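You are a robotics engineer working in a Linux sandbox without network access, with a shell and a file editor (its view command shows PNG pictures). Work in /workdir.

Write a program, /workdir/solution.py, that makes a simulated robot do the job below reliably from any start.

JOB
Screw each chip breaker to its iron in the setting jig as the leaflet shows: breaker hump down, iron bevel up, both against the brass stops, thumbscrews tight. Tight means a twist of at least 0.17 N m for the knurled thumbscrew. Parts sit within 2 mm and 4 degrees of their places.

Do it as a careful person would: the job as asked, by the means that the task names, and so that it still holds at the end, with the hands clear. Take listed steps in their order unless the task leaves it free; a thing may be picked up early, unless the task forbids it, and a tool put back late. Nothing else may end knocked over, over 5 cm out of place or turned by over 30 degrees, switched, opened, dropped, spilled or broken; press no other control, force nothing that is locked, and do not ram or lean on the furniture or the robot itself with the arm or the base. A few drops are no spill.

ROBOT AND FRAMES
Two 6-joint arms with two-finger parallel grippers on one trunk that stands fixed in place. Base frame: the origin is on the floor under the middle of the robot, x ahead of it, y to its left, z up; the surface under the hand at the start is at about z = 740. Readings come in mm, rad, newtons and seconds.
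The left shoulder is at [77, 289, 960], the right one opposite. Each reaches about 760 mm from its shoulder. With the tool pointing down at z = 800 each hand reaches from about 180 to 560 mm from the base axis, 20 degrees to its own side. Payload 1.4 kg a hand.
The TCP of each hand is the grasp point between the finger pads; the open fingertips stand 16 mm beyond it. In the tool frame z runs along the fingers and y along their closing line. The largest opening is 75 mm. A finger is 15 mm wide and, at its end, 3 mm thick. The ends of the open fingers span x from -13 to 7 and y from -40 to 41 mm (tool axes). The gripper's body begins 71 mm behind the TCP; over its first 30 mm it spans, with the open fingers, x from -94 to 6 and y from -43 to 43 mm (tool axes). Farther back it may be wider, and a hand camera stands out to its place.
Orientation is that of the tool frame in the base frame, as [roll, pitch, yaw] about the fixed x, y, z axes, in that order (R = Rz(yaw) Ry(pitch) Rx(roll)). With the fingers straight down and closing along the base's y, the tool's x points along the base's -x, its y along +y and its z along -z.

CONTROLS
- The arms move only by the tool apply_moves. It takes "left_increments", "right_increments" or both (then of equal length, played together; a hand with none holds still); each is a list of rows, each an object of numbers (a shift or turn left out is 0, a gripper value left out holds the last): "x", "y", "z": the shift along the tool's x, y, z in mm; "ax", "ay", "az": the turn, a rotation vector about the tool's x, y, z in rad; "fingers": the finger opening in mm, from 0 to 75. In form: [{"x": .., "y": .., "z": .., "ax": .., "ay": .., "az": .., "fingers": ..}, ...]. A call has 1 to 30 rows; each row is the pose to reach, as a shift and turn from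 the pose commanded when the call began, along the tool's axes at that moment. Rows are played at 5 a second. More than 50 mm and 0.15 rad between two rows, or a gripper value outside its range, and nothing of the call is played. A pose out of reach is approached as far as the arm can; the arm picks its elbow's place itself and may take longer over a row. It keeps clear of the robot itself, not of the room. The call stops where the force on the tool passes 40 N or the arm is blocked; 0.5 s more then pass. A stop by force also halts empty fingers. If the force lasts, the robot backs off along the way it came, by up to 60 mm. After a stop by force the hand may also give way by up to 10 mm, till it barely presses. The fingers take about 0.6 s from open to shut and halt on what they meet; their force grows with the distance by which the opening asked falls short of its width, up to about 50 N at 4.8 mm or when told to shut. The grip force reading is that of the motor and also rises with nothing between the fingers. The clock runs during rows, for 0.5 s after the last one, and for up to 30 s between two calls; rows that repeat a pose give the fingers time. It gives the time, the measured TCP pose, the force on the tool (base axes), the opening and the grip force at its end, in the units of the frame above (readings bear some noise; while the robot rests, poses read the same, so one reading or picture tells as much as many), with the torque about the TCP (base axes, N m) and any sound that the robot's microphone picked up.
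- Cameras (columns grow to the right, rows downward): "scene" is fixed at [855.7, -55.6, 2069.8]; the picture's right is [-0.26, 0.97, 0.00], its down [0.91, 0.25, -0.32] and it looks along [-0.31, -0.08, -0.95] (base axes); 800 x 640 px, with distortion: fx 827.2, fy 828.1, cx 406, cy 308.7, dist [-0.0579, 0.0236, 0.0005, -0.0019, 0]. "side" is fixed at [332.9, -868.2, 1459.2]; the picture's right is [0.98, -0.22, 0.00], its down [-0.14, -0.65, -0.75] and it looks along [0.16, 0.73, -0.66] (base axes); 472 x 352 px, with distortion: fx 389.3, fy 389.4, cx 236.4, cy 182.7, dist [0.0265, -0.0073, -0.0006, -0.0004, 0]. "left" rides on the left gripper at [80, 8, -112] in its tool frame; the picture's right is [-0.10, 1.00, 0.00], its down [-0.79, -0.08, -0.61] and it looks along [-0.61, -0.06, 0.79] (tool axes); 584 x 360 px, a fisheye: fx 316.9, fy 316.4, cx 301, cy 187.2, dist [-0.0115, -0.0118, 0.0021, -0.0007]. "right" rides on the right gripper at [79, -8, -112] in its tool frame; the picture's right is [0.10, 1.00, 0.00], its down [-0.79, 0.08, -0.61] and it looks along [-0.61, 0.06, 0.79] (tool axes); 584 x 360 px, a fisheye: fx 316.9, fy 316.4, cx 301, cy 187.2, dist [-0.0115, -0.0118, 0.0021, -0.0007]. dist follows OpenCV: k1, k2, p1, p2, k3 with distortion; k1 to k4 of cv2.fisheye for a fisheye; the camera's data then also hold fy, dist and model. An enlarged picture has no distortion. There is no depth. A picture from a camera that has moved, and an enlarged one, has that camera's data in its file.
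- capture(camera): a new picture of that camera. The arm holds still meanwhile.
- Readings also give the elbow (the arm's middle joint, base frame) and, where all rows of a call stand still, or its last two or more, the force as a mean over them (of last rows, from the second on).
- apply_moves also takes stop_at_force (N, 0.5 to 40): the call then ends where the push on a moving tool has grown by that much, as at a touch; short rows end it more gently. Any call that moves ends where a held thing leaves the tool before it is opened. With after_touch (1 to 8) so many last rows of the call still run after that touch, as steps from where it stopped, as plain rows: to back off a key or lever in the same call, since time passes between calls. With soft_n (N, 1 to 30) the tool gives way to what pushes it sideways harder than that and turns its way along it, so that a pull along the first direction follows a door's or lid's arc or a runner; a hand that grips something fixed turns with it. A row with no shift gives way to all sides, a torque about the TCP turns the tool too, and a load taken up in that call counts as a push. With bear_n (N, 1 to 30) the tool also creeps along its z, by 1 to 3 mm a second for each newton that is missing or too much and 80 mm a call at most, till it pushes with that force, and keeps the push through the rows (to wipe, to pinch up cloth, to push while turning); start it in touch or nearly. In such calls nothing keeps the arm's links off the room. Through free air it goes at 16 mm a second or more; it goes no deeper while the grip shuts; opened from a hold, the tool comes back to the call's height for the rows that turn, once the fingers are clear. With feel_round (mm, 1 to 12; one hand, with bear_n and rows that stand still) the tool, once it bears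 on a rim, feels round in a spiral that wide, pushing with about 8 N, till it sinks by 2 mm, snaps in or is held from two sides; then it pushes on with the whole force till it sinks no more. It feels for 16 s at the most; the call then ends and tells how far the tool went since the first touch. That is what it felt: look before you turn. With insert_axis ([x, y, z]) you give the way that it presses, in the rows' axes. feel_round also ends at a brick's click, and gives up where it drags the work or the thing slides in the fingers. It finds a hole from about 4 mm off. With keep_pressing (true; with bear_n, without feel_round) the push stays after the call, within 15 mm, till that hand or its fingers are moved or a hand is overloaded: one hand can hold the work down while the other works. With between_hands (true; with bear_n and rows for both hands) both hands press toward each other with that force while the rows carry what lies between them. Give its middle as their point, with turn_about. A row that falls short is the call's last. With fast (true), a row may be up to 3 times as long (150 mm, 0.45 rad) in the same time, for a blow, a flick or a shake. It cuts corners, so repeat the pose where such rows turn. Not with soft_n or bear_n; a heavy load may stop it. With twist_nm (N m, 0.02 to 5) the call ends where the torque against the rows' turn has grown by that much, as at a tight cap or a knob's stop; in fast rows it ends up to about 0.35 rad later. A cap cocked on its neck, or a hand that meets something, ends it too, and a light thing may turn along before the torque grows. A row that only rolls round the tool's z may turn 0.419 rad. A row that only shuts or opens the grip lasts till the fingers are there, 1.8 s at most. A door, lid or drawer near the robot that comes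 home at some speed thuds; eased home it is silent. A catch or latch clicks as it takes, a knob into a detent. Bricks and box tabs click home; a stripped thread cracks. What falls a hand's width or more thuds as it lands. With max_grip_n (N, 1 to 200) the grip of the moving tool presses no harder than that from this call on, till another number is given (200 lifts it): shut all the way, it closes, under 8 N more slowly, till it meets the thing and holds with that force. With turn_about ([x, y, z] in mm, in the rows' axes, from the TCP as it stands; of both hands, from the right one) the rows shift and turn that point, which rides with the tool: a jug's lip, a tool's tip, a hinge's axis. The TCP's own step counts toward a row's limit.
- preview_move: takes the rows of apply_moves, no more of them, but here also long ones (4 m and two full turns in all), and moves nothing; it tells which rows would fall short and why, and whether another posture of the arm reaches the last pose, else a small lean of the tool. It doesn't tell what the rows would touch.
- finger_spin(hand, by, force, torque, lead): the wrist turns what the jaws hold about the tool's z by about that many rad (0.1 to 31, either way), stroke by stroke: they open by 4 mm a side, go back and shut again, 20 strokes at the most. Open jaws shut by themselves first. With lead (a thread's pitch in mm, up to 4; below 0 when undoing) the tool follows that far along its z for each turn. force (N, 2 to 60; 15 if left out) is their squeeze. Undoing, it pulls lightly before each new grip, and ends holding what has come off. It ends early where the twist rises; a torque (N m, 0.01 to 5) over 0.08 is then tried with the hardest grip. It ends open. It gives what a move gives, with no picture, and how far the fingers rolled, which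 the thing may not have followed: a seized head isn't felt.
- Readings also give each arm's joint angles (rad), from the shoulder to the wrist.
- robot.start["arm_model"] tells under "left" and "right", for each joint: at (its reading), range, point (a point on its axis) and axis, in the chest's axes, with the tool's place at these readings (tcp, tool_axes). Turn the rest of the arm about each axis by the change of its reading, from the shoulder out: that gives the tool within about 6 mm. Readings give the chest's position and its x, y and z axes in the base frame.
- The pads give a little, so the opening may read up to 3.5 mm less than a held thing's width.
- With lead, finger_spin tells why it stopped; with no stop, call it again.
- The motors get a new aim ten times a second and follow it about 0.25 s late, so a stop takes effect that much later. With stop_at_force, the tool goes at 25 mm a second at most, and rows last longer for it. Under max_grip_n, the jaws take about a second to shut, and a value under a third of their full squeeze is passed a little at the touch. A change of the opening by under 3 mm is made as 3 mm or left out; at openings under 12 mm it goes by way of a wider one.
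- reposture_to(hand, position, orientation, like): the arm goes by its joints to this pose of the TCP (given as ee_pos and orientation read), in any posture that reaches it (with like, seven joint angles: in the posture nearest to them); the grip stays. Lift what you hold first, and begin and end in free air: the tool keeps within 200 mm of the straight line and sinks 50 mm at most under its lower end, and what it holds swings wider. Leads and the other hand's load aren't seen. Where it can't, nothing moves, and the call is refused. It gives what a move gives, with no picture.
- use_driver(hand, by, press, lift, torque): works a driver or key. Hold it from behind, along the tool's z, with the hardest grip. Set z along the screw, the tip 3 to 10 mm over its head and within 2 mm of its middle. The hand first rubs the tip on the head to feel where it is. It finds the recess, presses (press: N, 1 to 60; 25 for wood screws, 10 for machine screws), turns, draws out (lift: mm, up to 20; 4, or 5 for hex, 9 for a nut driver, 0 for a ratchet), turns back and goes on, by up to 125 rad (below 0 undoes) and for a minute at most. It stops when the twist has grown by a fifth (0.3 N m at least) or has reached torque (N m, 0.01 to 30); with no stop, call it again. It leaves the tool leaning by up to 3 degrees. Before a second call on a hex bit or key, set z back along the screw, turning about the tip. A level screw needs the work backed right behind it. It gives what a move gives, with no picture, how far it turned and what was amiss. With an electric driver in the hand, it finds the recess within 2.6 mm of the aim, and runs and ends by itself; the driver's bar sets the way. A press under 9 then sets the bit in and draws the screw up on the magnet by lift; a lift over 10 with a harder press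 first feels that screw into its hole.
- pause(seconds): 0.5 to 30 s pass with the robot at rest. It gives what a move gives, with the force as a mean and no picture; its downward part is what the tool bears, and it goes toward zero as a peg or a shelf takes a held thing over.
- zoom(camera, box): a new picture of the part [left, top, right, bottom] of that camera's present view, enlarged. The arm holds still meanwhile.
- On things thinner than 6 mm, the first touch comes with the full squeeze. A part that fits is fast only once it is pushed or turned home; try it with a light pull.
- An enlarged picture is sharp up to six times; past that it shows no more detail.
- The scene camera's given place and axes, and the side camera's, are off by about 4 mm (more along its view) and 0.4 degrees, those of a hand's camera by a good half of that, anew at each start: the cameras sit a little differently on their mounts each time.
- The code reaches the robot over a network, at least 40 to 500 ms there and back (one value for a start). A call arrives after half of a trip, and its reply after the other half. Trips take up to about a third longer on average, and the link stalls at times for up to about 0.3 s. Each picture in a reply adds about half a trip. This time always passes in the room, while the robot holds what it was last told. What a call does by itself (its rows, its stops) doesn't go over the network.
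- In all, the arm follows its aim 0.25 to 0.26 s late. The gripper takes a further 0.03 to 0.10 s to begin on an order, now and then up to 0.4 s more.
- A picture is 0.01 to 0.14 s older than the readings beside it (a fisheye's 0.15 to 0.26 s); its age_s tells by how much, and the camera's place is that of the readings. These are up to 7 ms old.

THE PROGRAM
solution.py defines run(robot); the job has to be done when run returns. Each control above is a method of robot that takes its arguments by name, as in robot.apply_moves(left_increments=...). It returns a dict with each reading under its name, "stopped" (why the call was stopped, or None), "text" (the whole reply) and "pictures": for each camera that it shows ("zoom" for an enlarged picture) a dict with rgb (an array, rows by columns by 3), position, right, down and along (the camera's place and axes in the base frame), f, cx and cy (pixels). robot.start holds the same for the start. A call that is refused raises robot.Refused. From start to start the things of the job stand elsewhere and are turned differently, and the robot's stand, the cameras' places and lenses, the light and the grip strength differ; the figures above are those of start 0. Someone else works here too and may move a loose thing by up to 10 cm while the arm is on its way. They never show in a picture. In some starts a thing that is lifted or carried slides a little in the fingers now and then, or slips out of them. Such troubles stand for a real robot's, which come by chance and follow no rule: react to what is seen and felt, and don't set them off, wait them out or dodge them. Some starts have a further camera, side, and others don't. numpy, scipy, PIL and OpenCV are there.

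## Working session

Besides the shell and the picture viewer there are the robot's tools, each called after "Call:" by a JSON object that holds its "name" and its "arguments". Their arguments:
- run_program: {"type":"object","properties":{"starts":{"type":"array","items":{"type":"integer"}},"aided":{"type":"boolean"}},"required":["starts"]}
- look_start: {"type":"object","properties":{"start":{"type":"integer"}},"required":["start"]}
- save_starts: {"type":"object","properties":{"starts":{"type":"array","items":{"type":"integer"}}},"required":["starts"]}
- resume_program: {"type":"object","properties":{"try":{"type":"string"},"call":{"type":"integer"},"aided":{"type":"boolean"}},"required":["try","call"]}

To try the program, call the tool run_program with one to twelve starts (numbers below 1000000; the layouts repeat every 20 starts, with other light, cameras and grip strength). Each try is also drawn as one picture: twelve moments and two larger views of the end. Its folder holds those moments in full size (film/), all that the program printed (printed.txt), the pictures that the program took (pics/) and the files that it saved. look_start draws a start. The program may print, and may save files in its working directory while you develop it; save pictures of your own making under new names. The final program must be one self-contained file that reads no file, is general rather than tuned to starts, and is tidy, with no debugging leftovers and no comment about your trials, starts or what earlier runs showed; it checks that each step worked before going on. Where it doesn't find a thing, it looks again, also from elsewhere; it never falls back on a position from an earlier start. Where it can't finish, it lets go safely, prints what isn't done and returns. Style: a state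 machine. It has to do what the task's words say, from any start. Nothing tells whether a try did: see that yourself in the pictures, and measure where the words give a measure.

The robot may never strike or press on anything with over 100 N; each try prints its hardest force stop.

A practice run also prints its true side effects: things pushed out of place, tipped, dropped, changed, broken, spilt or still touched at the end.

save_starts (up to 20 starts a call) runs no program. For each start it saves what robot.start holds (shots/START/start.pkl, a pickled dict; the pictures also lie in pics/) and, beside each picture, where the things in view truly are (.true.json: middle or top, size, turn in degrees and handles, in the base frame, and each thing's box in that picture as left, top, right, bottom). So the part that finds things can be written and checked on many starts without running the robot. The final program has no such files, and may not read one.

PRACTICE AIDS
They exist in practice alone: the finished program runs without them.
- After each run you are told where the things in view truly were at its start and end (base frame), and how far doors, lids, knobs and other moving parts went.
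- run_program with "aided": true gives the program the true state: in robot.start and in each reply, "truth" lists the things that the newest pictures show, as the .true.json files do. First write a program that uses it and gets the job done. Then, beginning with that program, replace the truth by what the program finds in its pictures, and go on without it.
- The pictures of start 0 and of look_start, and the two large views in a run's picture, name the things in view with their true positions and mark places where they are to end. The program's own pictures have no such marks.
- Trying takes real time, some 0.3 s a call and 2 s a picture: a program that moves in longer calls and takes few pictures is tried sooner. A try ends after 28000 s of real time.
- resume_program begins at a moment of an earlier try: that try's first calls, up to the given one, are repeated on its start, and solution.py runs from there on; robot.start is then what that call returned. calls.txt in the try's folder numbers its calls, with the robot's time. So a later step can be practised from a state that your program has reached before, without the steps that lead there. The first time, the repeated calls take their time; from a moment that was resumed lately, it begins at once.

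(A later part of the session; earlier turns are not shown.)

```bash
cd /workdir; d=$(ls -d runs/* | tail -1); cut -c1-900 $d/printed.txt; ls $d/pics
```

```text
/workdir/runs/004_start0 True ['.link', 'solution.py', 'printed.txt', 'pics'] 3.13.15 (main, Aug  5 2026, 12:25:43) [GCC 15.3.0] 2
['Refused', '_answer', '_n', 'start']
1.1587295532226562 ['stopped', 'text', 'time_s', 'left_ee_pos', 'left_orientation', 'left_force', 'left_wrist_torque', 'left_grip_width', 'left_gripper_force', 'left_joint angles', 'left_elbow', 'right_ee_pos', 'right_orientation', 'right_force', 'right_wrist_torque', 'right_grip_width', 'right_gripper_force', 'right_joint angles', 'right_elbow', "right joints allow a turn about the tool's z of", 'chest position', 'chest axes', 'truth', 'pictures'] []
time_s: 1.5
left_ee_pos: [314.9, 111.2, 967.7]
left_orientation: [-3.136, 0.0, 3.14]
left_force: [-0.1, -0.4, 0.0]
left_wrist_torque: [-0.05, 0.0, 0.01]
left_grip_width: 75.1
left_gripper_force: 0.0
left_joint angles: [0.562, 0.311, 0.0, 1.515, 1.314, 1.567, 0.559]
left_elbow: [145.1, 246.2, 1210.8]
right_ee_pos: [357.3, -150.8, 887.7]
right_orientation: [3.135, 0.007, -3.14]
right_force: [-5.2, -1.5, -0.4]
right_wrist_torque: [-0.02, -0.03, -0.04]
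right_grip_width: 75.1
right_gripper_force: 0.1
right_joint angles: [0.41, 0.424, 0.0, 1.677, 1.03, 1.567, 0.408]
right_elbow: [177.9, -249.0, 1201.1]
right joints allow a turn about the tool's z of: [1.571, -2.618]
chest position: [-0.0, -0.1, 960.0]
chest axes: [[1.0, 0.0, 0.0], [0.0, 1.0, 0.0], [0.0, 0.0, 1.0]]
0.7542293071746826 []
time_s: 2.6
left_ee_pos: [314.9, 111.2, 967.7]
left_orientation: [-3.136, 0.0, 3.14]
left_force: [-0.1, -0.3, 0.4]
left_wrist_torque: [0.01, 0.02, 0.02]
left_grip_width: 75.1
left_gripper_force: 0.1
left_joint angles: [0.562, 0.311, 0.0, 1.515, 1.314, 1.567, 0.559]
left_elbow: [145.1, 246.2, 1210.8]
right_ee_pos: [358.3, -150.3, 886.8]
right_orientation: [3.135, 0.007, -3.14]
right_force: [-1.8, -0.5, -0.3]
right_wrist_torque: [0.0, -0.01, -0.02]
right_grip_width: 75.1
right_gripper_force: 0.0
right_joint angles: [0.412, 0.429, 0.0, 1.674, 1.028, 1.567, 0.41]
right_elbow: [179.2, -248.0, 1200.0]
right joints allow a turn about the tool's z of: [1.571, -2.618]
chest position: [-0.0, -0.1, 960.0]
chest axes: [[1.0, 0.0, 0.0], [0.0, 1.0, 0.0], [0.0, 0.0, 1.0]]
0.42015528678894043 {'stopped': None, 'text': 'right hand would fall short: row 1 (row 1: joint 4 at its end (1 is at the shoulder); short by 358.0 mm and 0.0 rad; no clear posture reaches the last pose from here)', 'right hand would fall short': 'row 1 (row 1: joint 4 at its end (1 is at the shoulder); short by 358.0 mm and 0.0 rad; no clear posture reaches the last pose from here)', 'truth': [{'name': 'narrow chip breaker', 'centre': [510.0, 110.0, 756.0], 'size': [118.0, 41.0, 5.0], 'yaw': -90.0, 'tilt': 0, 'foot_top_z': [753.0, 758.0]}, {'name': 'narrow plane iron', 'centre': [600.0, -400.0, 757.0], 'size': [160.0, 41.0, 3.0], 'yaw': -90.0, 'tilt': 0, 'foot_top_z': [756.0, 759.0]},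 {'name': 'medium chip breaker', 'centre': [600.0, 110.0, 756.0], 'size': [118.0, 51.0, 5.0], 'yaw': -90.0, 'tilt': 0, 'foot_top_z': [753.0, 758.0]}, {'name': 'medium plane iron', 'centre': [423.0, -404.0, 
0.8782472610473633 []
[358.3, -150.3, 886.9]
1.3998172283172607 ['stopped', 'text', 'taken', 'truth', 'pictures'] ['right']
taken
[{'name': 'narrow chip breaker', 'centre': [510.0, 110.0, 756.0], 'size': [118.0, 41.0, 5.0], 'yaw': -90.0, 'tilt': 0, 'foot_top_z': [753.0, 758.0]}, {'name': 'narrow plane iron', 'centre': [600.0, -400.0, 757.0], 'size': [160.0, 41.0, 3.0], 'yaw': -90.0, 'tilt': 0, 'foot_top_z': [756.0, 759.0]}, {'name': 'medium chip breaker', 'centre': [600.0, 110.0, 756.0], 'size': [118.0, 51.0, 5.0], 'yaw': -90.0, 'tilt': 0, 'foot_top_z': [753.0, 758.0]}, {'name': 'medium plane iron', 'centre': [423.0, -404.0, 757.0], 'size': [172.0, 51.0, 3.0], 'yaw': -93.0, 'tilt': 0, 'foot_top_z': [756.0, 759.0]}, {'name': 'wide chip breaker', 'centre': [420.0, 110.0, 756.0], 'size': [118.0, 57.0, 5.0], 'yaw': -90.0, 'tilt': 0, 'foot_top_z': [753.0, 758.0]}, {'name': 'wide plane iron', 'centre': [510.0, -400.0, 757.0], 'size': [182.0, 57.0, 3.0], 'yaw': -90.0, 'tilt': 0, 'foot_top_z': [756.0, 759.0]}, {'name': 'kn
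000_left.json
000_left.png
000_right.json
000_right.png
000_scene.json
000_scene.png
000_side.json
000_side.png
005_right.json
005_right.png
```

```bash
mkdir -p /workdir/dev; cd /workdir/dev; cat > base.py <<'E'
import numpy as np, cv2, pickle, os, time
from scipy.spatial.transform import Rotation as Rot
def rv(v): return Rot.from_rotvec(v).as_matrix()
def lg(R): return Rot.from_matrix(R).as_rotvec()
def T_(R=None,p=(0,0,0)):
    T=np.eye(4); T[:3,3]=p
    if R is not None: T[:3,:3]=R
    return T
def inv(T): return T_(T[:3,:3].T,-T[:3,:3].T@T[:3,3])
def ap(T,P): return np.asarray(P,float)@T[:3,:3].T+T[:3,3]
def Rz(a): return rv([0,0,a])
DOWN=np.diag([-1.,1,-1])
def down(yaw=0,tilt=0,side=0):
    return Rz(np.radians(yaw))@DOWN@rv([0,np.radians(tilt),0])@rv([np.radians(side),0,0])
def pose(r,h): return T_(Rot.from_euler('xyz',r[h+'_orientation']).as_matrix(),r[h+'_ee_pos'])
def camT(p):
    R=np.array([p['right'],p['down'],p['along']]).T
    u,s,v=np.linalg.svd(R); return T_(u@v,p['position'])
def project(p,Pc):
    Pc=np.asarray(Pc,float); x=Pc[...,0]/Pc[...,2]; y=Pc[...,1]/Pc[...,2]
    m=p.get('model'); d=p.get('dist')
    if m=='fisheye':
        r=np.hypot(Pc[...,0],Pc[...,1])+1e-12; th=np.arctan2(r,Pc[...,2]); t2=th*th
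        td=th*(1+t2*(d[0]+t2*(d[1]+t2*(d[2]+t2*d[3])))); x=Pc[...,0]*td/r; y=Pc[...,1]*td/r
    elif d is not None:
        r2=x*x+y*y; k=1+r2*(d[0]+r2*(d[1]+r2*d[4]))
        x,y=x*k+2*d[2]*x*y+d[3]*(r2+2*x*x), y*k+d[2]*(r2+2*y*y)+2*d[3]*x*y
    return np.stack([p['f']*x+p['cx'],p.get('fy',p['f'])*y+p['cy']],-1)
def ortho(p,z,x0,x1,y0,y1,s,T=None):
    T=camT(p) if T is None else T
    X,Y=np.meshgrid(x1-np.arange(int((x1-x0)*s))/s,y1-np.arange(int((y1-y0)*s))/s,indexing='ij')
    uv=project(p,ap(inv(T),np.stack([X,Y,X*0+z],-1))).astype(np.float32)
    return cv2.remap(p['rgb'],uv[...,0],uv[...,1],cv2.INTER_CUBIC)
class Dev:
    def __init__(s,robot):
        s.robot=robot; s.r=robot.start; s.cmd={h:pose(s.r,h) for h in('left','right')}; s.log=[]; s.start=robot.start
    def mv(s,h,rows,**k):
        s.r=s.robot.apply_moves(**{h+'_increments':rows},**k); return s.r
    def goto(s,h,T,f=None,step=35,astep=0.14,hold=1,**k):
        C=s.cmd[h]; D=inv(C)@T; w=lg(D[:3,:3]); n=int(np.ceil(max(np.linalg.norm(D[:3,3])/step,np.linalg.norm(w)/astep,1)))
        if n+hold>30:
            M=C@T_(rv(w/2),D[:3,3]/2); s.goto(h,M,f,step,astep,0,**k); return s.goto(h,T,f,step,astep,hold,**k)
        rows=[]
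        for i in list(range(1,n+1))+[n]*hold:
            a=i/n; row=dict(zip(['x','y','z','ax','ay','az'],map(float,np.r_[D[:3,3]*a,w*a])))
            if f is not None: row['fingers']=f
            rows.append(row)
        s.mv(h,rows,**k); s.cmd[h]=T
        if s.r['stopped']: print('STOP',s.r['stopped']); s.cmd[h]=pose(s.r,h)
        return s.r
    def shot(s,name,cam,box=None):
        r=s.robot.capture(camera=cam) if box is None else s.robot.zoom(camera=cam,box=[float(b) for b in box])
        p=r['pictures'][cam if box is None else 'zoom']
        e=dict(name=name,cam=cam,pic=p,r={k:v for k,v in s.r.items() if k!='pictures'},cmd=dict(s.cmd),truth=r.get('truth'))
        s.log.append(e); cv2.imwrite(name+'.png',p['rgb'][...,::-1]); return p
    def zoom_at(s,name,cam,P,half):
        p0=s.start['pictures'][cam]
        T=camT(p0) if cam in('scene','side') else pose(s.r,cam)@inv(pose(s.start,cam))@camT(p0)
        u=project(p0,ap(inv(T),P)); H,W=p0['rgb'].shape[:2]
        return s.shot(name,cam,[max(0,u[0]-half),max(0,u[1]-half),min(W,u[0]+half),min(H,u[1]+half)])
    def save(s): pickle.dump(s.log,open('log.pkl','wb'))
E
cd ..; cat > solution.py <<'E'
import sys; sys.path.insert(0,'/workdir/dev')
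from base import *
def run(robot):
    d=Dev(robot)
    d.goto('left',T_(down(0),[250,330,1000]))
    d.goto('right',T_(down(0),[250,-330,1000]))
    for i,(x,y) in enumerate([(560,-190),(560,-80),(440,-190),(440,-80),(355,-135),(500,-400),(500,110)]):
        d.zoom_at(f's{i}','scene',[x,y,755],55 if i<5 else 100)
    k=0
    for p,yaw,tilt in [((520,-135,860),0,0),((500,-135,820),0,0),((540,-200,820),0,-25),((500,-135,850),-90,0),((500,-135,850),90,0),((450,-135,830),60,0),((380,-135,820),0,0),((500,-400,850),90,0),((450,-400,850),0,0)]:
        d.goto('right',T_(down(yaw,tilt),p)); print(p,d.r['right_ee_pos'],np.degrees(lg(pose(d.r,'right')[:3,:3]@down(yaw,tilt).T)).round(2),d.r['right_joint angles'],d.r['right_force'])
        d.shot(f'r{k}','right'); d.shot(f'rz{k}','right',[160,0,440,280]); k+=1
    d.goto('right',T_(down(0),[300,-400,900]))
    d.shot('rf75','right',[140,80,460,280])
    for f in (50,25,0):
        d.goto('right',d.cmd['right'],f=f,hold=4); print(d.r['right_grip_width'])
        d.shot(f'rf{f}','right',[140,80,460,280])
    for i,(p,yaw,tilt) in enumerate([((450,110,850),0,0),((470,110,850),90,0),((450,110,850),-90,0)]):
        d.goto('left',T_(down(yaw,tilt),p)); print(p,d.r['left_ee_pos'],np.degrees(lg(pose(d.r,'left')[:3,:3]@down(yaw,tilt).T)).round(2),d.r['left_joint angles'],d.r['left_force'])
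        d.shot(f'l{i}','left'); d.shot(f'lz{i}','left',[160,0,440,280])
    d.save()
E
```

```text
(no output)
```

Call:
{"name": "run_program", "arguments": {"starts": [0]}}

```text
start 0: the program ran to its end; ended at 76 s after 53 calls; force stops 0; side effects: none; picture: runs/005_start0/film.png
truly, at the start (base frame, mm): narrow chip breaker middle [510.0, 110.0, 756.0], turned -90.0 degrees; narrow plane iron middle [600.0, -400.0, 757.0], turned -90.0 degrees; medium chip breaker middle [600.0, 110.0, 756.0], turned -90.0 degrees; medium plane iron middle [423.0, -404.0, 757.0], turned -93.0 degrees; wide chip breaker middle [420.0, 110.0, 756.0], turned -90.0 degrees; wide plane iron middle [510.0, -400.0, 757.0], turned -90.0 degrees; knurled thumbscrew middle [319.0, -194.0, 749.0], turned 173.0 degrees; knurled thumbscrew middle [384.0, -123.0, 749.0], turned -34.0 degrees; knurled thumbscrew middle [399.0, -283.0, 749.0], turned -156.0 degrees; plane knob middle [510.0, 320.0, 774.0], turned -90.0 degrees; plane frog middle [395.0, 382.0, 752.0], turned -90.0 degrees; knurled handle bolt middle [610.0, 315.0, 812.0], turned -90.0 degrees; plane handle middle [510.0, 406.0, 805.0], turned -90.0 degrees
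truly, at the end (base frame, mm): narrow chip breaker middle [510.0, 110.0, 756.0], turned -90.0 degrees; narrow plane iron middle [600.0, -400.0, 757.0], turned -90.0 degrees; medium chip breaker middle [600.0, 110.0, 756.0], turned -90.0 degrees; medium plane iron middle [423.0, -404.0, 757.0], turned -93.0 degrees; wide chip breaker middle [420.0, 110.0, 756.0], turned -90.0 degrees; wide plane iron middle [510.0, -400.0, 757.0], turned -90.0 degrees; knurled thumbscrew middle [319.0, -194.0, 749.0], turned 173.0 degrees; knurled thumbscrew middle [384.0, -123.0, 749.0], turned -34.0 degrees; knurled thumbscrew middle [399.0, -283.0, 749.0], turned -156.0 degrees; plane knob middle [510.0, 320.0, 774.0], turned -90.0 degrees; knurled handle bolt middle [610.0, 315.0, 812.0], turned -90.0 degrees; plane frog middle [395.0, 382.0, 752.0], turned -90.0 degrees; plane handle middle [510.0, 406.0, 805.0], turned -90.0 degrees; steel knob ring middle [385.0, 510.0, 744.0], turned -90.0 degrees
(520, -135, 860) [545.9, -130.6, 862.9] [ 3.41 -9.51  0.31] [0.307, 1.211, 0.0, 0.386, 1.37, 1.566, 0.304] [-7.0, -2.5, -3.0]
(500, -135, 820) [482.5, -145.2, 823.1] [-0.09  1.2   0.21] [0.319, 1.031, 0.0, 0.911, 1.22, 1.566, 0.316] [9.1, 2.6, -0.3]
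(540, -200, 820) [526.1, -209.1, 826.2] [0.08 0.08 0.07] [0.204, 0.672, 0.0, 1.562, 0.48, 1.655, 0.187] [7.6, 2.1, -1.2]
(500, -135, 850) [487.2, -144.0, 855.4] [-0.23 -0.38  0.18] [0.258, 0.728, 0.0, 1.33, 1.079, 1.576, 1.826] [4.5, 0.0, -0.3]
(500, -135, 850) [485.9, -145.1, 855.1] [ 0.11  0.09 -0.13] [0.436, 0.864, 0.0, 1.091, 1.189, 1.567, -1.133] [-2.8, -1.2, -1.1]
(450, -135, 830) [436.1, -144.4, 835.4] [ 0.24 -0.03  0.31] [0.452, 0.757, 0.0, 1.358, 1.023, 1.567, -0.6] [4.1, 0.9, 0.9]
(380, -135, 820) [366.2, -143.8, 825.3] [0.09 0.23 0.21] [0.419, 0.564, 0.0, 1.733, 0.846, 1.567, 0.414] [1.7, 0.8, -0.3]
(500, -400, 850) [486.1, -409.9, 856.5] [-0.   -0.32 -0.01] [-0.154, 0.686, 0.0, 1.396, 1.054, 1.569, -1.724] [7.1, -1.5, -0.8]
(450, -400, 850) [436.2, -408.7, 854.8] [0.21 0.17 0.09] [-0.253, 0.709, 0.0, 1.367, 1.072, 1.569, -0.257] [4.1, -0.6, 0.6]
49.9
24.9
0.0
(450, 110, 850) [449.7, 110.5, 851.4] [-0.38 -0.29 -0.21] [0.41, 0.873, 0.0, 1.091, 1.171, 1.567, 0.407] [-3.9, 1.1, -0.5]
(470, 110, 850) [469.6, 110.1, 848.9] [-0.11  0.32 -0.24] [0.34, 0.716, 0.0, 1.375, 1.054, 1.567, 1.908] [3.0, -1.3, -0.7]
(450, 110, 850) [449.8, 110.1, 849.9] [0.17 0.09 0.18] [0.541, 0.801, 0.0, 1.225, 1.121, 1.573, -1.025] [-3.0, 2.0, -1.3]
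```

```bash
cd /workdir; d=$(ls -d runs/* | tail -1); cut -c1-400 $d/printed.txt; cd $d; python3 -c "
import cv2,numpy as np
I=[cv2.imread(f'r{k}.png') for k in range(9)]+[cv2.imread(f'l{k}.png') for k in range(3)]
cv2.imwrite('/workdir/v/a.png',np.vstack([np.hstack(I[3*k:3*k+3]) for k in range(4)]))
"
```

```text
(520, -135, 860) [545.9, -130.6, 862.9] [ 3.41 -9.51  0.31] [0.307, 1.211, 0.0, 0.386, 1.37, 1.566, 0.304] [-7.0, -2.5, -3.0]
(500, -135, 820) [482.5, -145.2, 823.1] [-0.09  1.2   0.21] [0.319, 1.031, 0.0, 0.911, 1.22, 1.566, 0.316] [9.1, 2.6, -0.3]
(540, -200, 820) [526.1, -209.1, 826.2] [0.08 0.08 0.07] [0.204, 0.672, 0.0, 1.562, 0.48, 1.655, 0.187] [7.6, 2.1, -1.2]
(500, -135, 850) [487.2, -144.0, 855.4] [-0.23 -0.38  0.18] [0.258, 0.728, 0.0, 1.33, 1.079, 1.576, 1.826] [4.5, 0.0, -0.3]
(500, -135, 850) [485.9, -145.1, 855.1] [ 0.11  0.09 -0.13] [0.436, 0.864, 0.0, 1.091, 1.189, 1.567, -1.133] [-2.8, -1.2, -1.1]
(450, -135, 830) [436.1, -144.4, 835.4] [ 0.24 -0.03  0.31] [0.452, 0.757, 0.0, 1.358, 1.023, 1.567, -0.6] [4.1, 0.9, 0.9]
(380, -135, 820) [366.2, -143.8, 825.3] [0.09 0.23 0.21] [0.419, 0.564, 0.0, 1.733, 0.846, 1.567, 0.414] [1.7, 0.8, -0.3]
(500, -400, 850) [486.1, -409.9, 856.5] [-0.   -0.32 -0.01] [-0.154, 0.686, 0.0, 1.396, 1.054, 1.569, -1.724] [7.1, -1.5, -0.8]
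(450, -400, 850) [436.2, -408.7, 854.8] [0.21 0.17 0.09] [-0.253, 0.709, 0.0, 1.367, 1.072, 1.569, -0.257] [4.1, -0.6, 0.6]
49.9
24.9
0.0
(450, 110, 850) [449.7, 110.5, 851.4] [-0.38 -0.29 -0.21] [0.41, 0.873, 0.0, 1.091, 1.171, 1.567, 0.407] [-3.9, 1.1, -0.5]
(470, 110, 850) [469.6, 110.1, 848.9] [-0.11  0.32 -0.24] [0.34, 0.716, 0.0, 1.375, 1.054, 1.567, 1.908] [3.0, -1.3, -0.7]
(450, 110, 850) [449.8, 110.1, 849.9] [0.17 0.09 0.18] [0.541, 0.801, 0.0, 1.225, 1.121, 1.573, -1.025] [-3.0, 2.0, -1.3]
```

View /workdir/v/a.png

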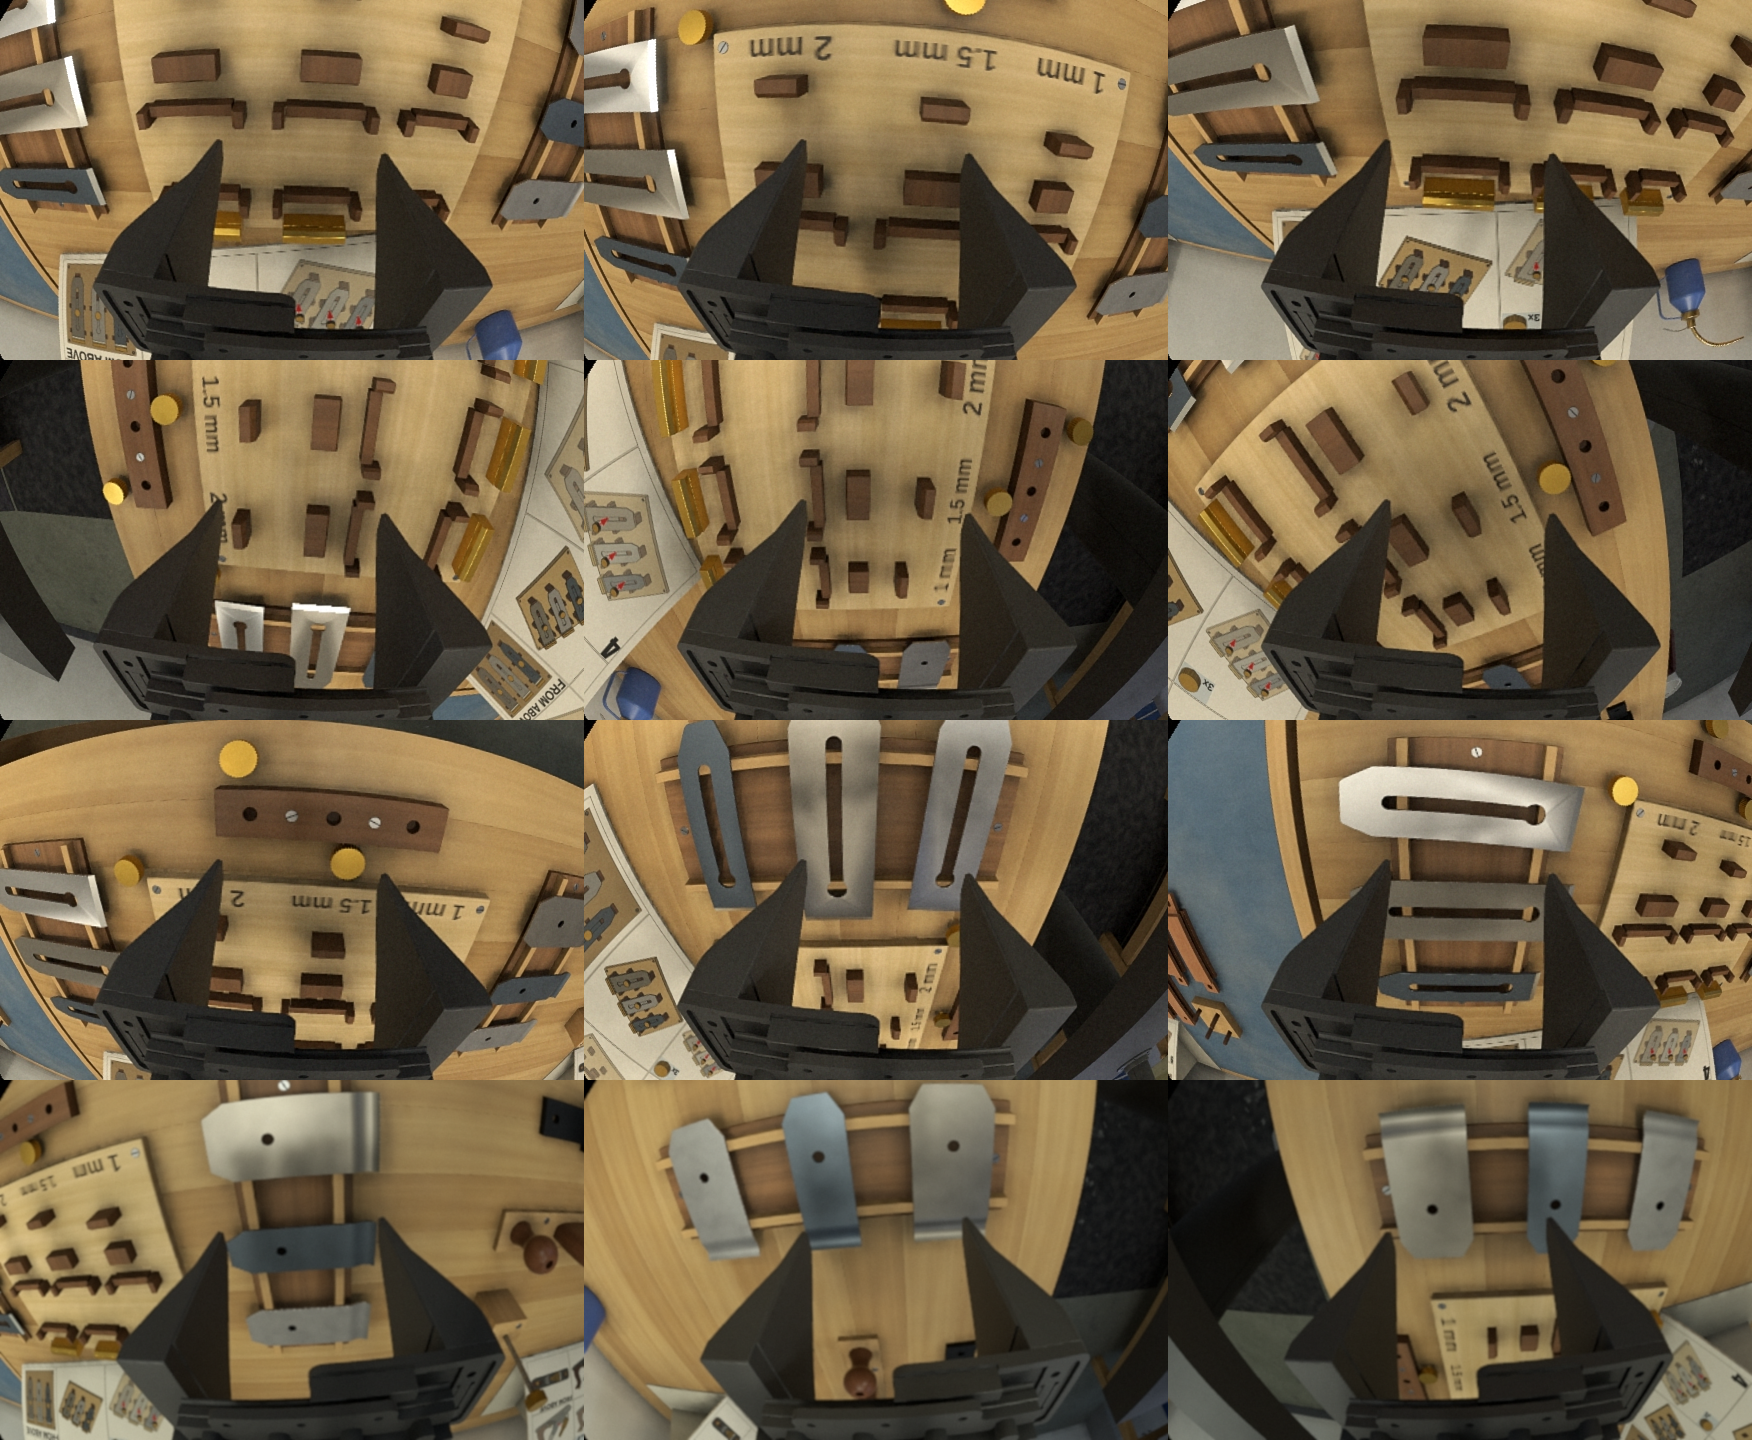

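```bash
cd /workdir/runs/005_start0; python3 -c "
import cv2,numpy as np
I=[cv2.imread(f'rz{k}.png') for k in (0,2,3,4,5,7)]
cv2.imwrite('/workdir/v/a.png',np.vstack([np.hstack(I[3*k:3*k+3]) for k in range(2)]))
I=[cv2.imread(f'rf{k}.png') for k in (75,50,25,0)]
cv2.imwrite('/workdir/v/b.png',np.vstack([np.hstack(I[2*k:2*k+2]) for k in range(2)]))
"
```

```text
(no output)
```

View /workdir/v/a.png

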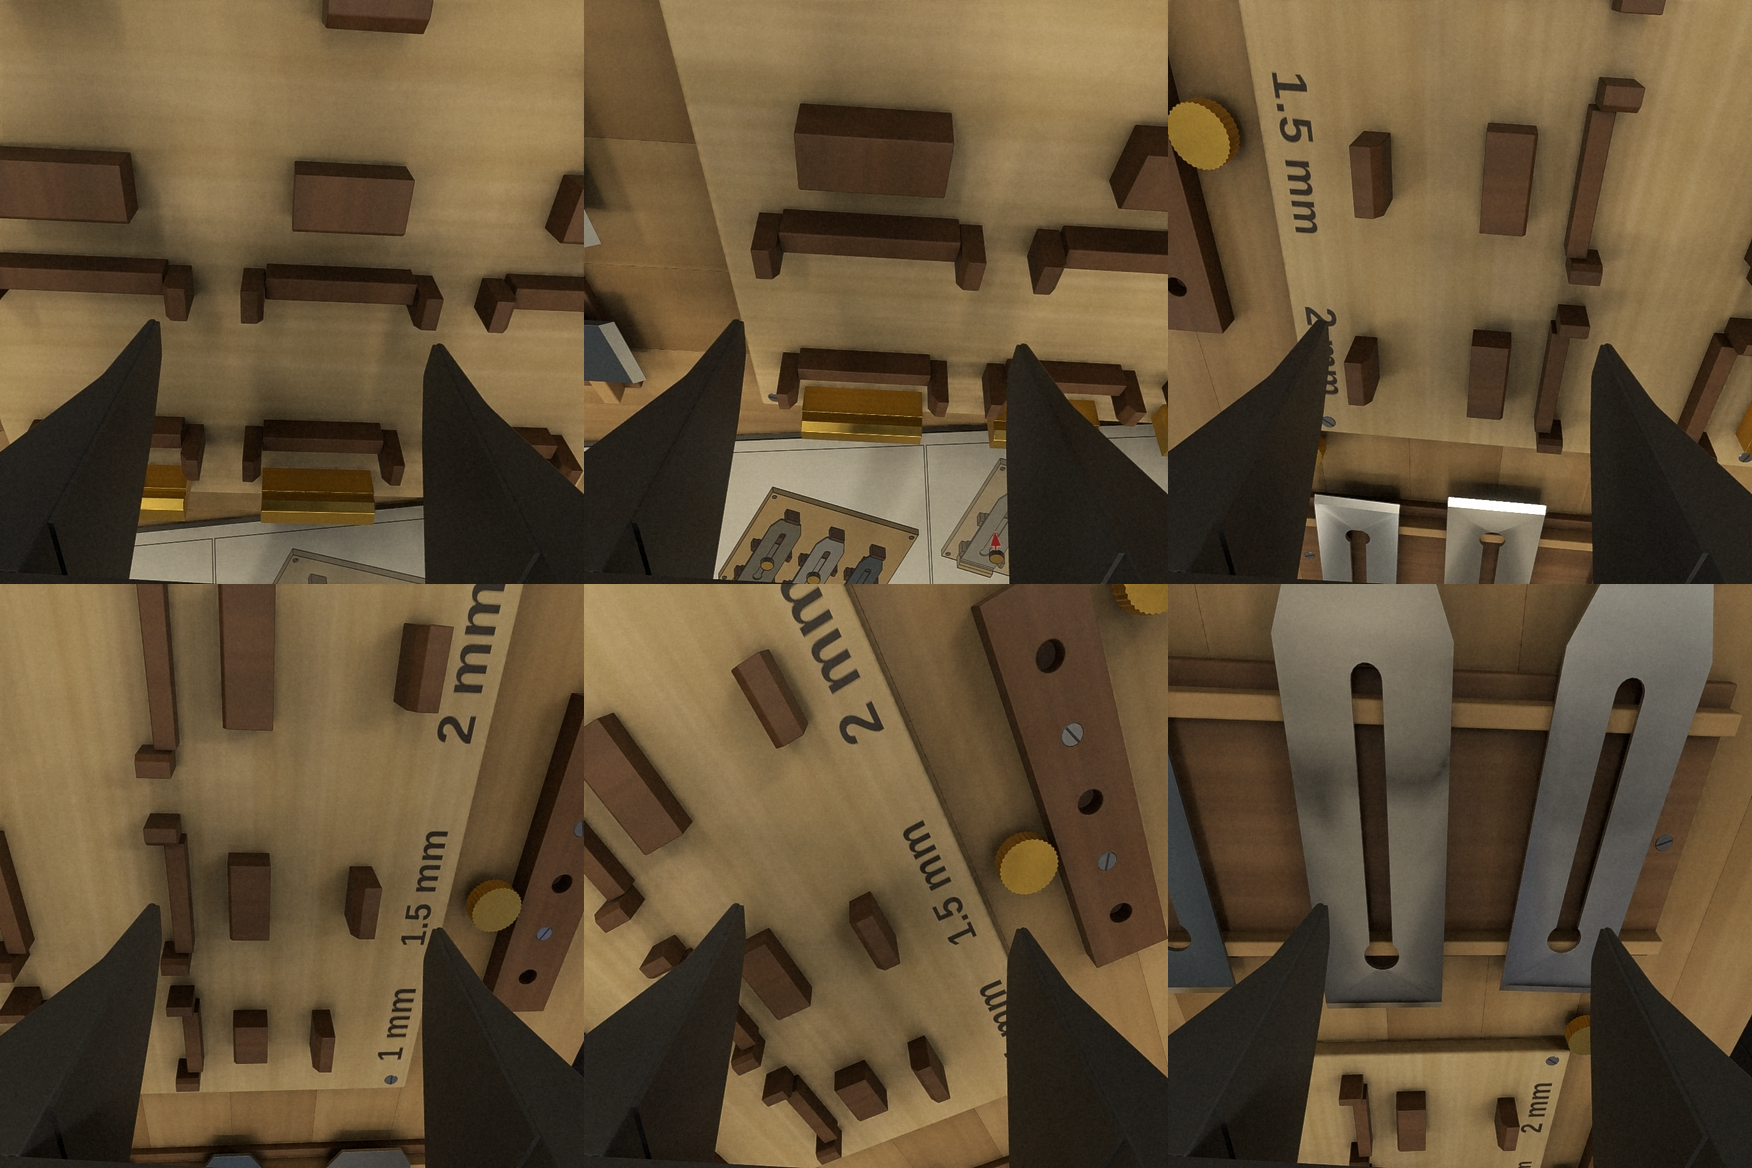

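View /workdir/v/b.png

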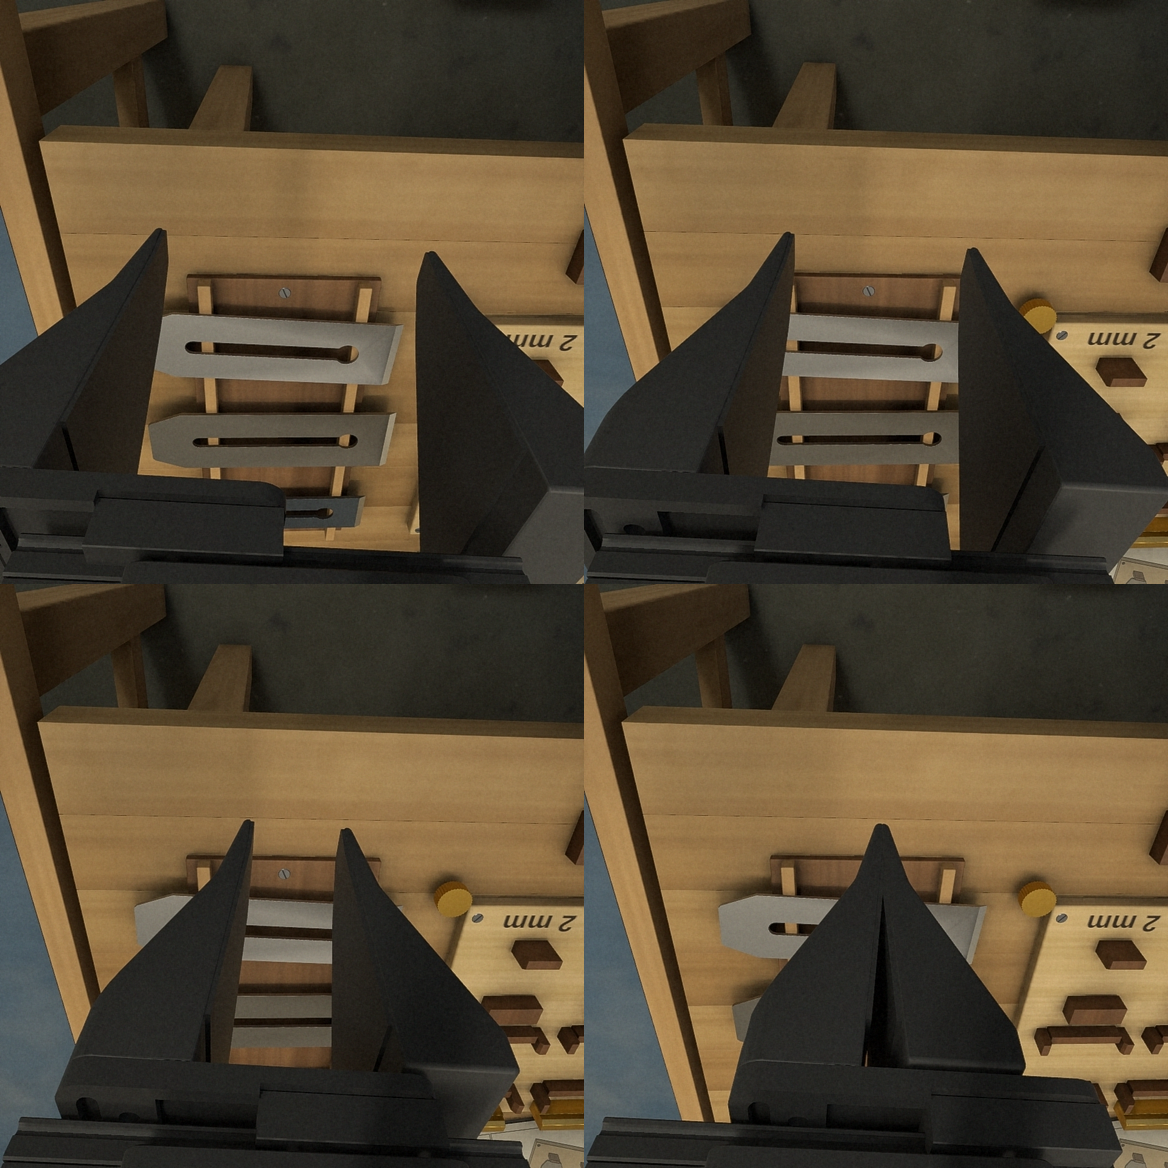

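```bash
cd /workdir; cat > solution.py <<'E'
import sys; sys.path.insert(0,'/workdir/dev')
from base import *
def run(robot):
    d=Dev(robot)
    d.goto('right',T_(down(0),[400,-100,900]))
    d.goto('left',T_(down(-90,-20),[380,60,900]))
    print(d.r['left_ee_pos'],d.r['right_ee_pos'])
    d.shot('a0','left'); d.zoom_at('a1','left',d.r['right_ee_pos']+np.array([20,0,30]),90)
    d.zoom_at('a2','left',d.r['right_ee_pos'],45)
    d.zoom_at('a3','side',d.r['right_ee_pos']+np.array([0,0,60]),70)
    d.zoom_at('a4','side',d.r['right_ee_pos']+np.array([0,0,0]),25)
    d.goto('left',T_(down(0),[250,330,1000]))
    d.goto('right',T_(down(0,-20),[530,-135,790+20]))
    d.zoom_at('b0','right',[605,-135,765],50)
    d.zoom_at('b1','right',[505,-135,760],70)
    d.goto('right',T_(down(90,-20),[540,-190,830]))
    d.zoom_at('b2','right',[590,-205,765],60)
    d.zoom_at('b3','right',[590,-130,765],60)
    d.zoom_at('b4','right',[480,-130,765],70)
    d.zoom_at('b5','right',[430,-130,765],60)
    d.goto('right',T_(down(90,-30),[330,-300,800]))
    d.zoom_at('b6','right',[319,-194,750],30)
    d.zoom_at('b7','right',[355,-135,750],50)
    d.zoom_at('b8','right',[480,-200,760],60)
    d.zoom_at('b9','right',[580,-200,760],40)
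    d.save()
E
cat > dev/o1.py <<'E'
import sys; sys.path.insert(0,'/workdir/dev')
from base import *
L={e['name']:e for e in pickle.load(open('/workdir/runs/005_start0/log.pkl','rb'))}
def grid(im,x1,y1,s,step=10):
    im=im.copy()
    for i in range(0,im.shape[0],step*s):
        cv2.line(im,(0,i),(12,i),(255,255,255),1); cv2.putText(im,str(int(x1-i/s)),(14,i+4),0,0.35,(255,255,255),1)
    for j in range(0,im.shape[1],step*s):
        cv2.line(im,(j,0),(j,12),(255,255,255),1); cv2.putText(im,str(int(y1-j/s)),(j-12,24),0,0.35,(255,255,255),1)
    return im
out=None
for k in range(5):
    o=ortho(L[f's{k}']['pic'],760,320,640,-280,0,4)
    out=o if out is None else np.where(out.sum(2,keepdims=True)>0,out,o)
cv2.imwrite('/workdir/v/a.png',grid(out,640,0,4)[...,::-1])
a=grid(ortho(L['s5']['pic'],759,370,650,-510,-290,4),650,-290,4)
b=grid(ortho(L['s6']['pic'],758,370,650,30,190,4),650,190,4)
cv2.imwrite('/workdir/v/b.png',np.hstack([b,a])[...,::-1])
E
python3 dev/o1.py
```

```text
(no output)
```

Call:
{"name": "run_program", "arguments": {"starts": [0]}}

```text
start 0: the program ran to its end; ended at 27 s after 21 calls; force stops 0; side effects: none; picture: runs/006_start0/film.png
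truly, at the start (base frame, mm): narrow chip breaker middle [510.0, 110.0, 756.0], turned -90.0 degrees; narrow plane iron middle [600.0, -400.0, 757.0], turned -90.0 degrees; medium chip breaker middle [600.0, 110.0, 756.0], turned -90.0 degrees; medium plane iron middle [423.0, -404.0, 757.0], turned -93.0 degrees; wide chip breaker middle [420.0, 110.0, 756.0], turned -90.0 degrees; wide plane iron middle [510.0, -400.0, 757.0], turned -90.0 degrees; knurled thumbscrew middle [319.0, -194.0, 749.0], turned 173.0 degrees; knurled thumbscrew middle [384.0, -123.0, 749.0], turned -34.0 degrees; knurled thumbscrew middle [399.0, -283.0, 749.0], turned -156.0 degrees; plane knob middle [510.0, 320.0, 774.0], turned -90.0 degrees; plane frog middle [395.0, 382.0, 752.0], turned -90.0 degrees; knurled handle bolt middle [610.0, 315.0, 812.0], turned -90.0 degrees; plane handle middle [510.0, 406.0, 805.0], turned -90.0 degrees
truly, at the end (base frame, mm): narrow chip breaker middle [510.0, 110.0, 756.0], turned -90.0 degrees; narrow plane iron middle [600.0, -400.0, 757.0], turned -90.0 degrees; medium chip breaker middle [600.0, 110.0, 756.0], turned -90.0 degrees; medium plane iron middle [423.0, -404.0, 757.0], turned -93.0 degrees; wide chip breaker middle [420.0, 110.0, 756.0], turned -90.0 degrees; wide plane iron middle [510.0, -400.0, 757.0], turned -90.0 degrees; knurled thumbscrew middle [319.0, -194.0, 749.0], turned 173.0 degrees; knurled thumbscrew middle [384.0, -123.0, 749.0], turned -34.0 degrees; knurled thumbscrew middle [399.0, -283.0, 749.0], turned -156.0 degrees; plane frog middle [395.0, 382.0, 752.0], turned -90.0 degrees; plane handle middle [510.0, 406.0, 805.0], turned -90.0 degrees; steel knob ring middle [385.0, 510.0, 744.0], turned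 -90.0 degrees; plane knob middle [510.0, 320.0, 774.0], turned -90.0 degrees; knurled handle bolt middle [610.0, 315.0, 812.0], turned -90.0 degrees
[379.7, 60.4, 899.6] [400.2, -99.5, 900.4]
```

View /workdir/v/a.png

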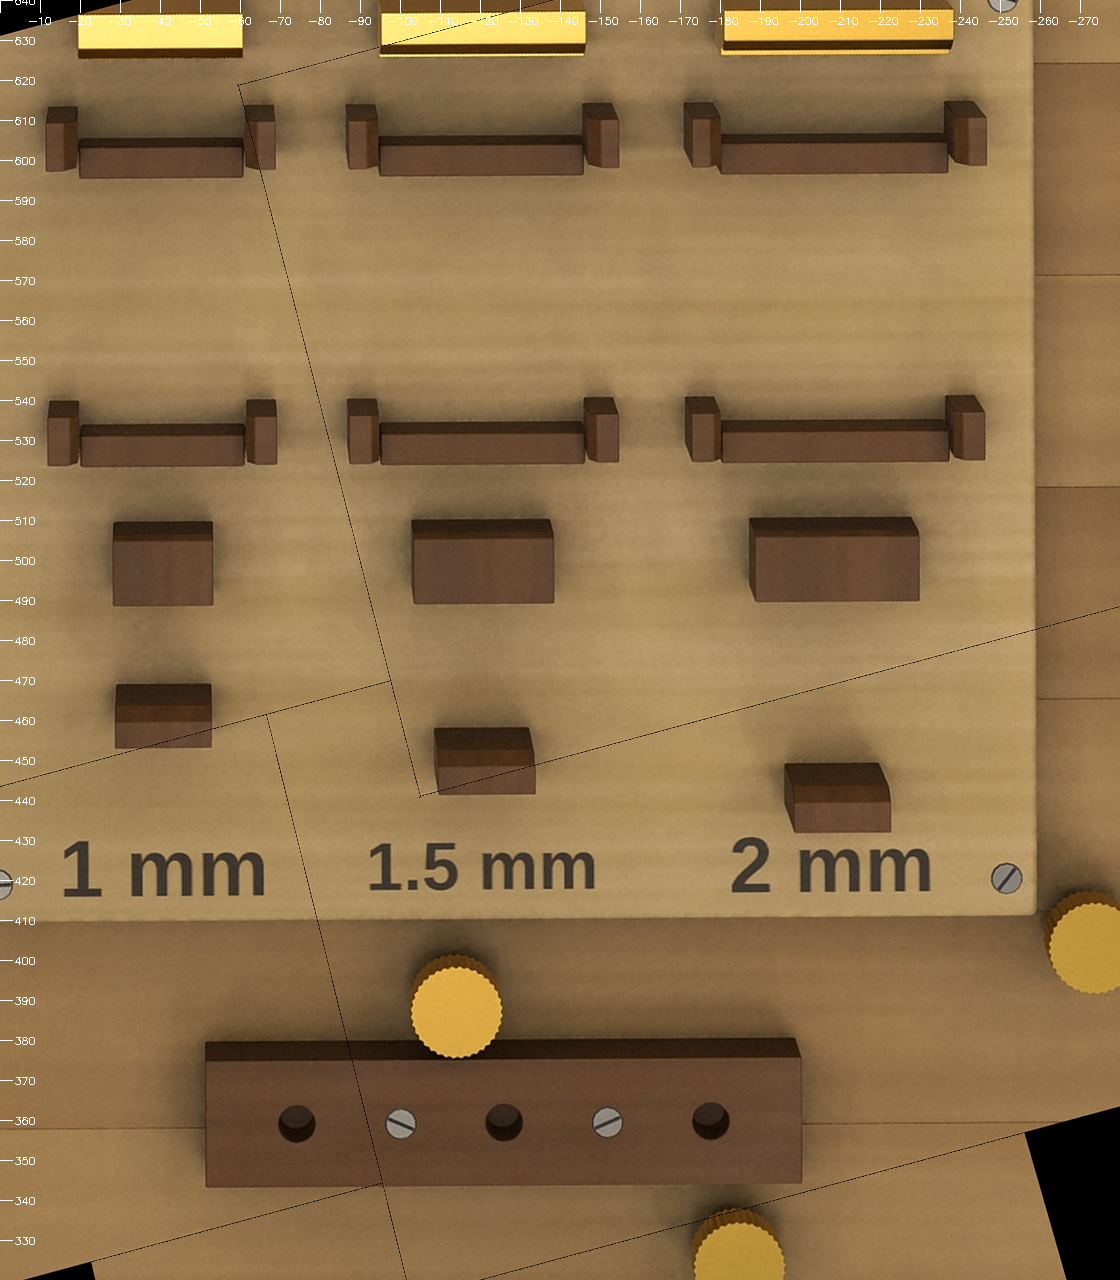

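View /workdir/v/b.png

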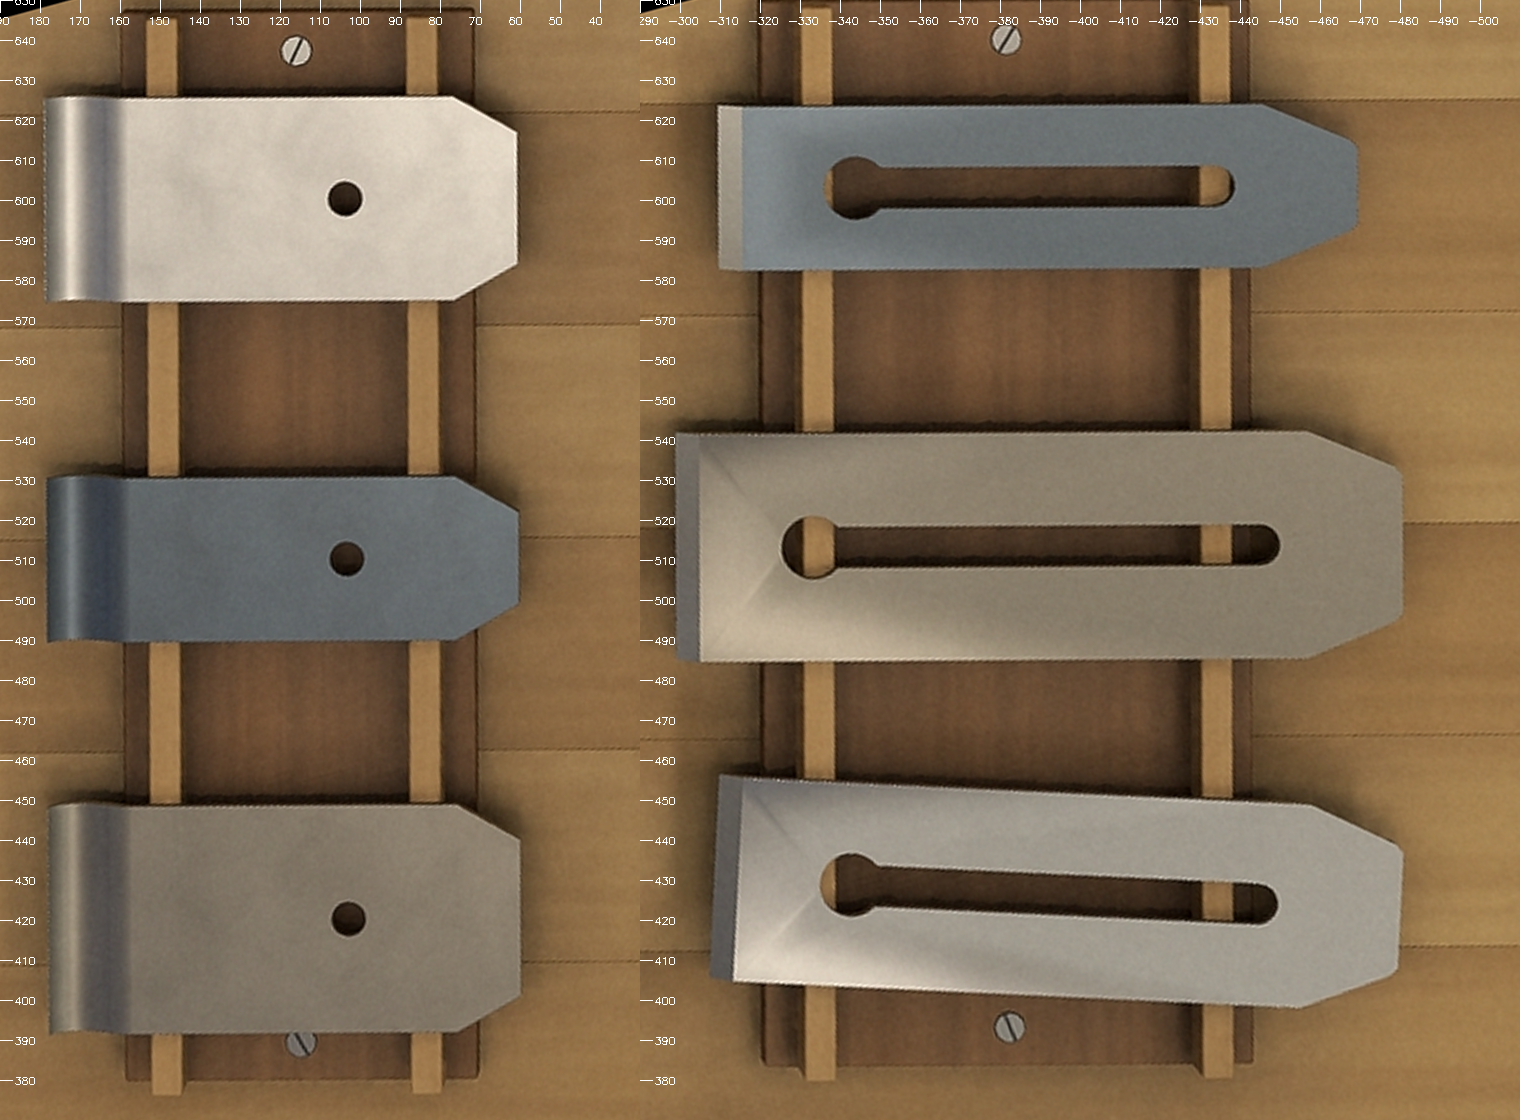

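```bash
cd /workdir/runs/006_start0; cat > /workdir/dev/mont.py <<'E'
import cv2,numpy as np,sys
def mont(out,files,cols=3,sz=500):
    I=[]
    for f in files:
        i=cv2.imread(f) if isinstance(f,str) else f
        s=sz/max(i.shape[:2]); i=cv2.resize(i,None,fx=s,fy=s,interpolation=cv2.INTER_AREA if s<1 else cv2.INTER_CUBIC)
        if isinstance(f,str): cv2.putText(i,f.split('/')[-1][:-4],(4,14),0,0.5,(255,255,0),1)
        I.append(i)
    h=max(i.shape[0] for i in I); w=max(i.shape[1] for i in I)
    rows=(len(I)+cols-1)//cols; M=np.zeros((rows*h,cols*w,3),np.uint8)
    for k,i in enumerate(I): M[k//cols*h:k//cols*h+i.shape[0],k%cols*w:k%cols*w+i.shape[1]]=i
    cv2.imwrite(out,M)
if __name__=='__main__': mont('/workdir/v/'+sys.argv[1]+'.png',sys.argv[4:],int(sys.argv[2]),int(sys.argv[3]))
E
python3 /workdir/dev/mont.py a 4 450 a1.png a2.png a3.png a4.png;  python3 /workdir/dev/mont.py b 4 450 b[0-7].png
```

```text
(no output)
```

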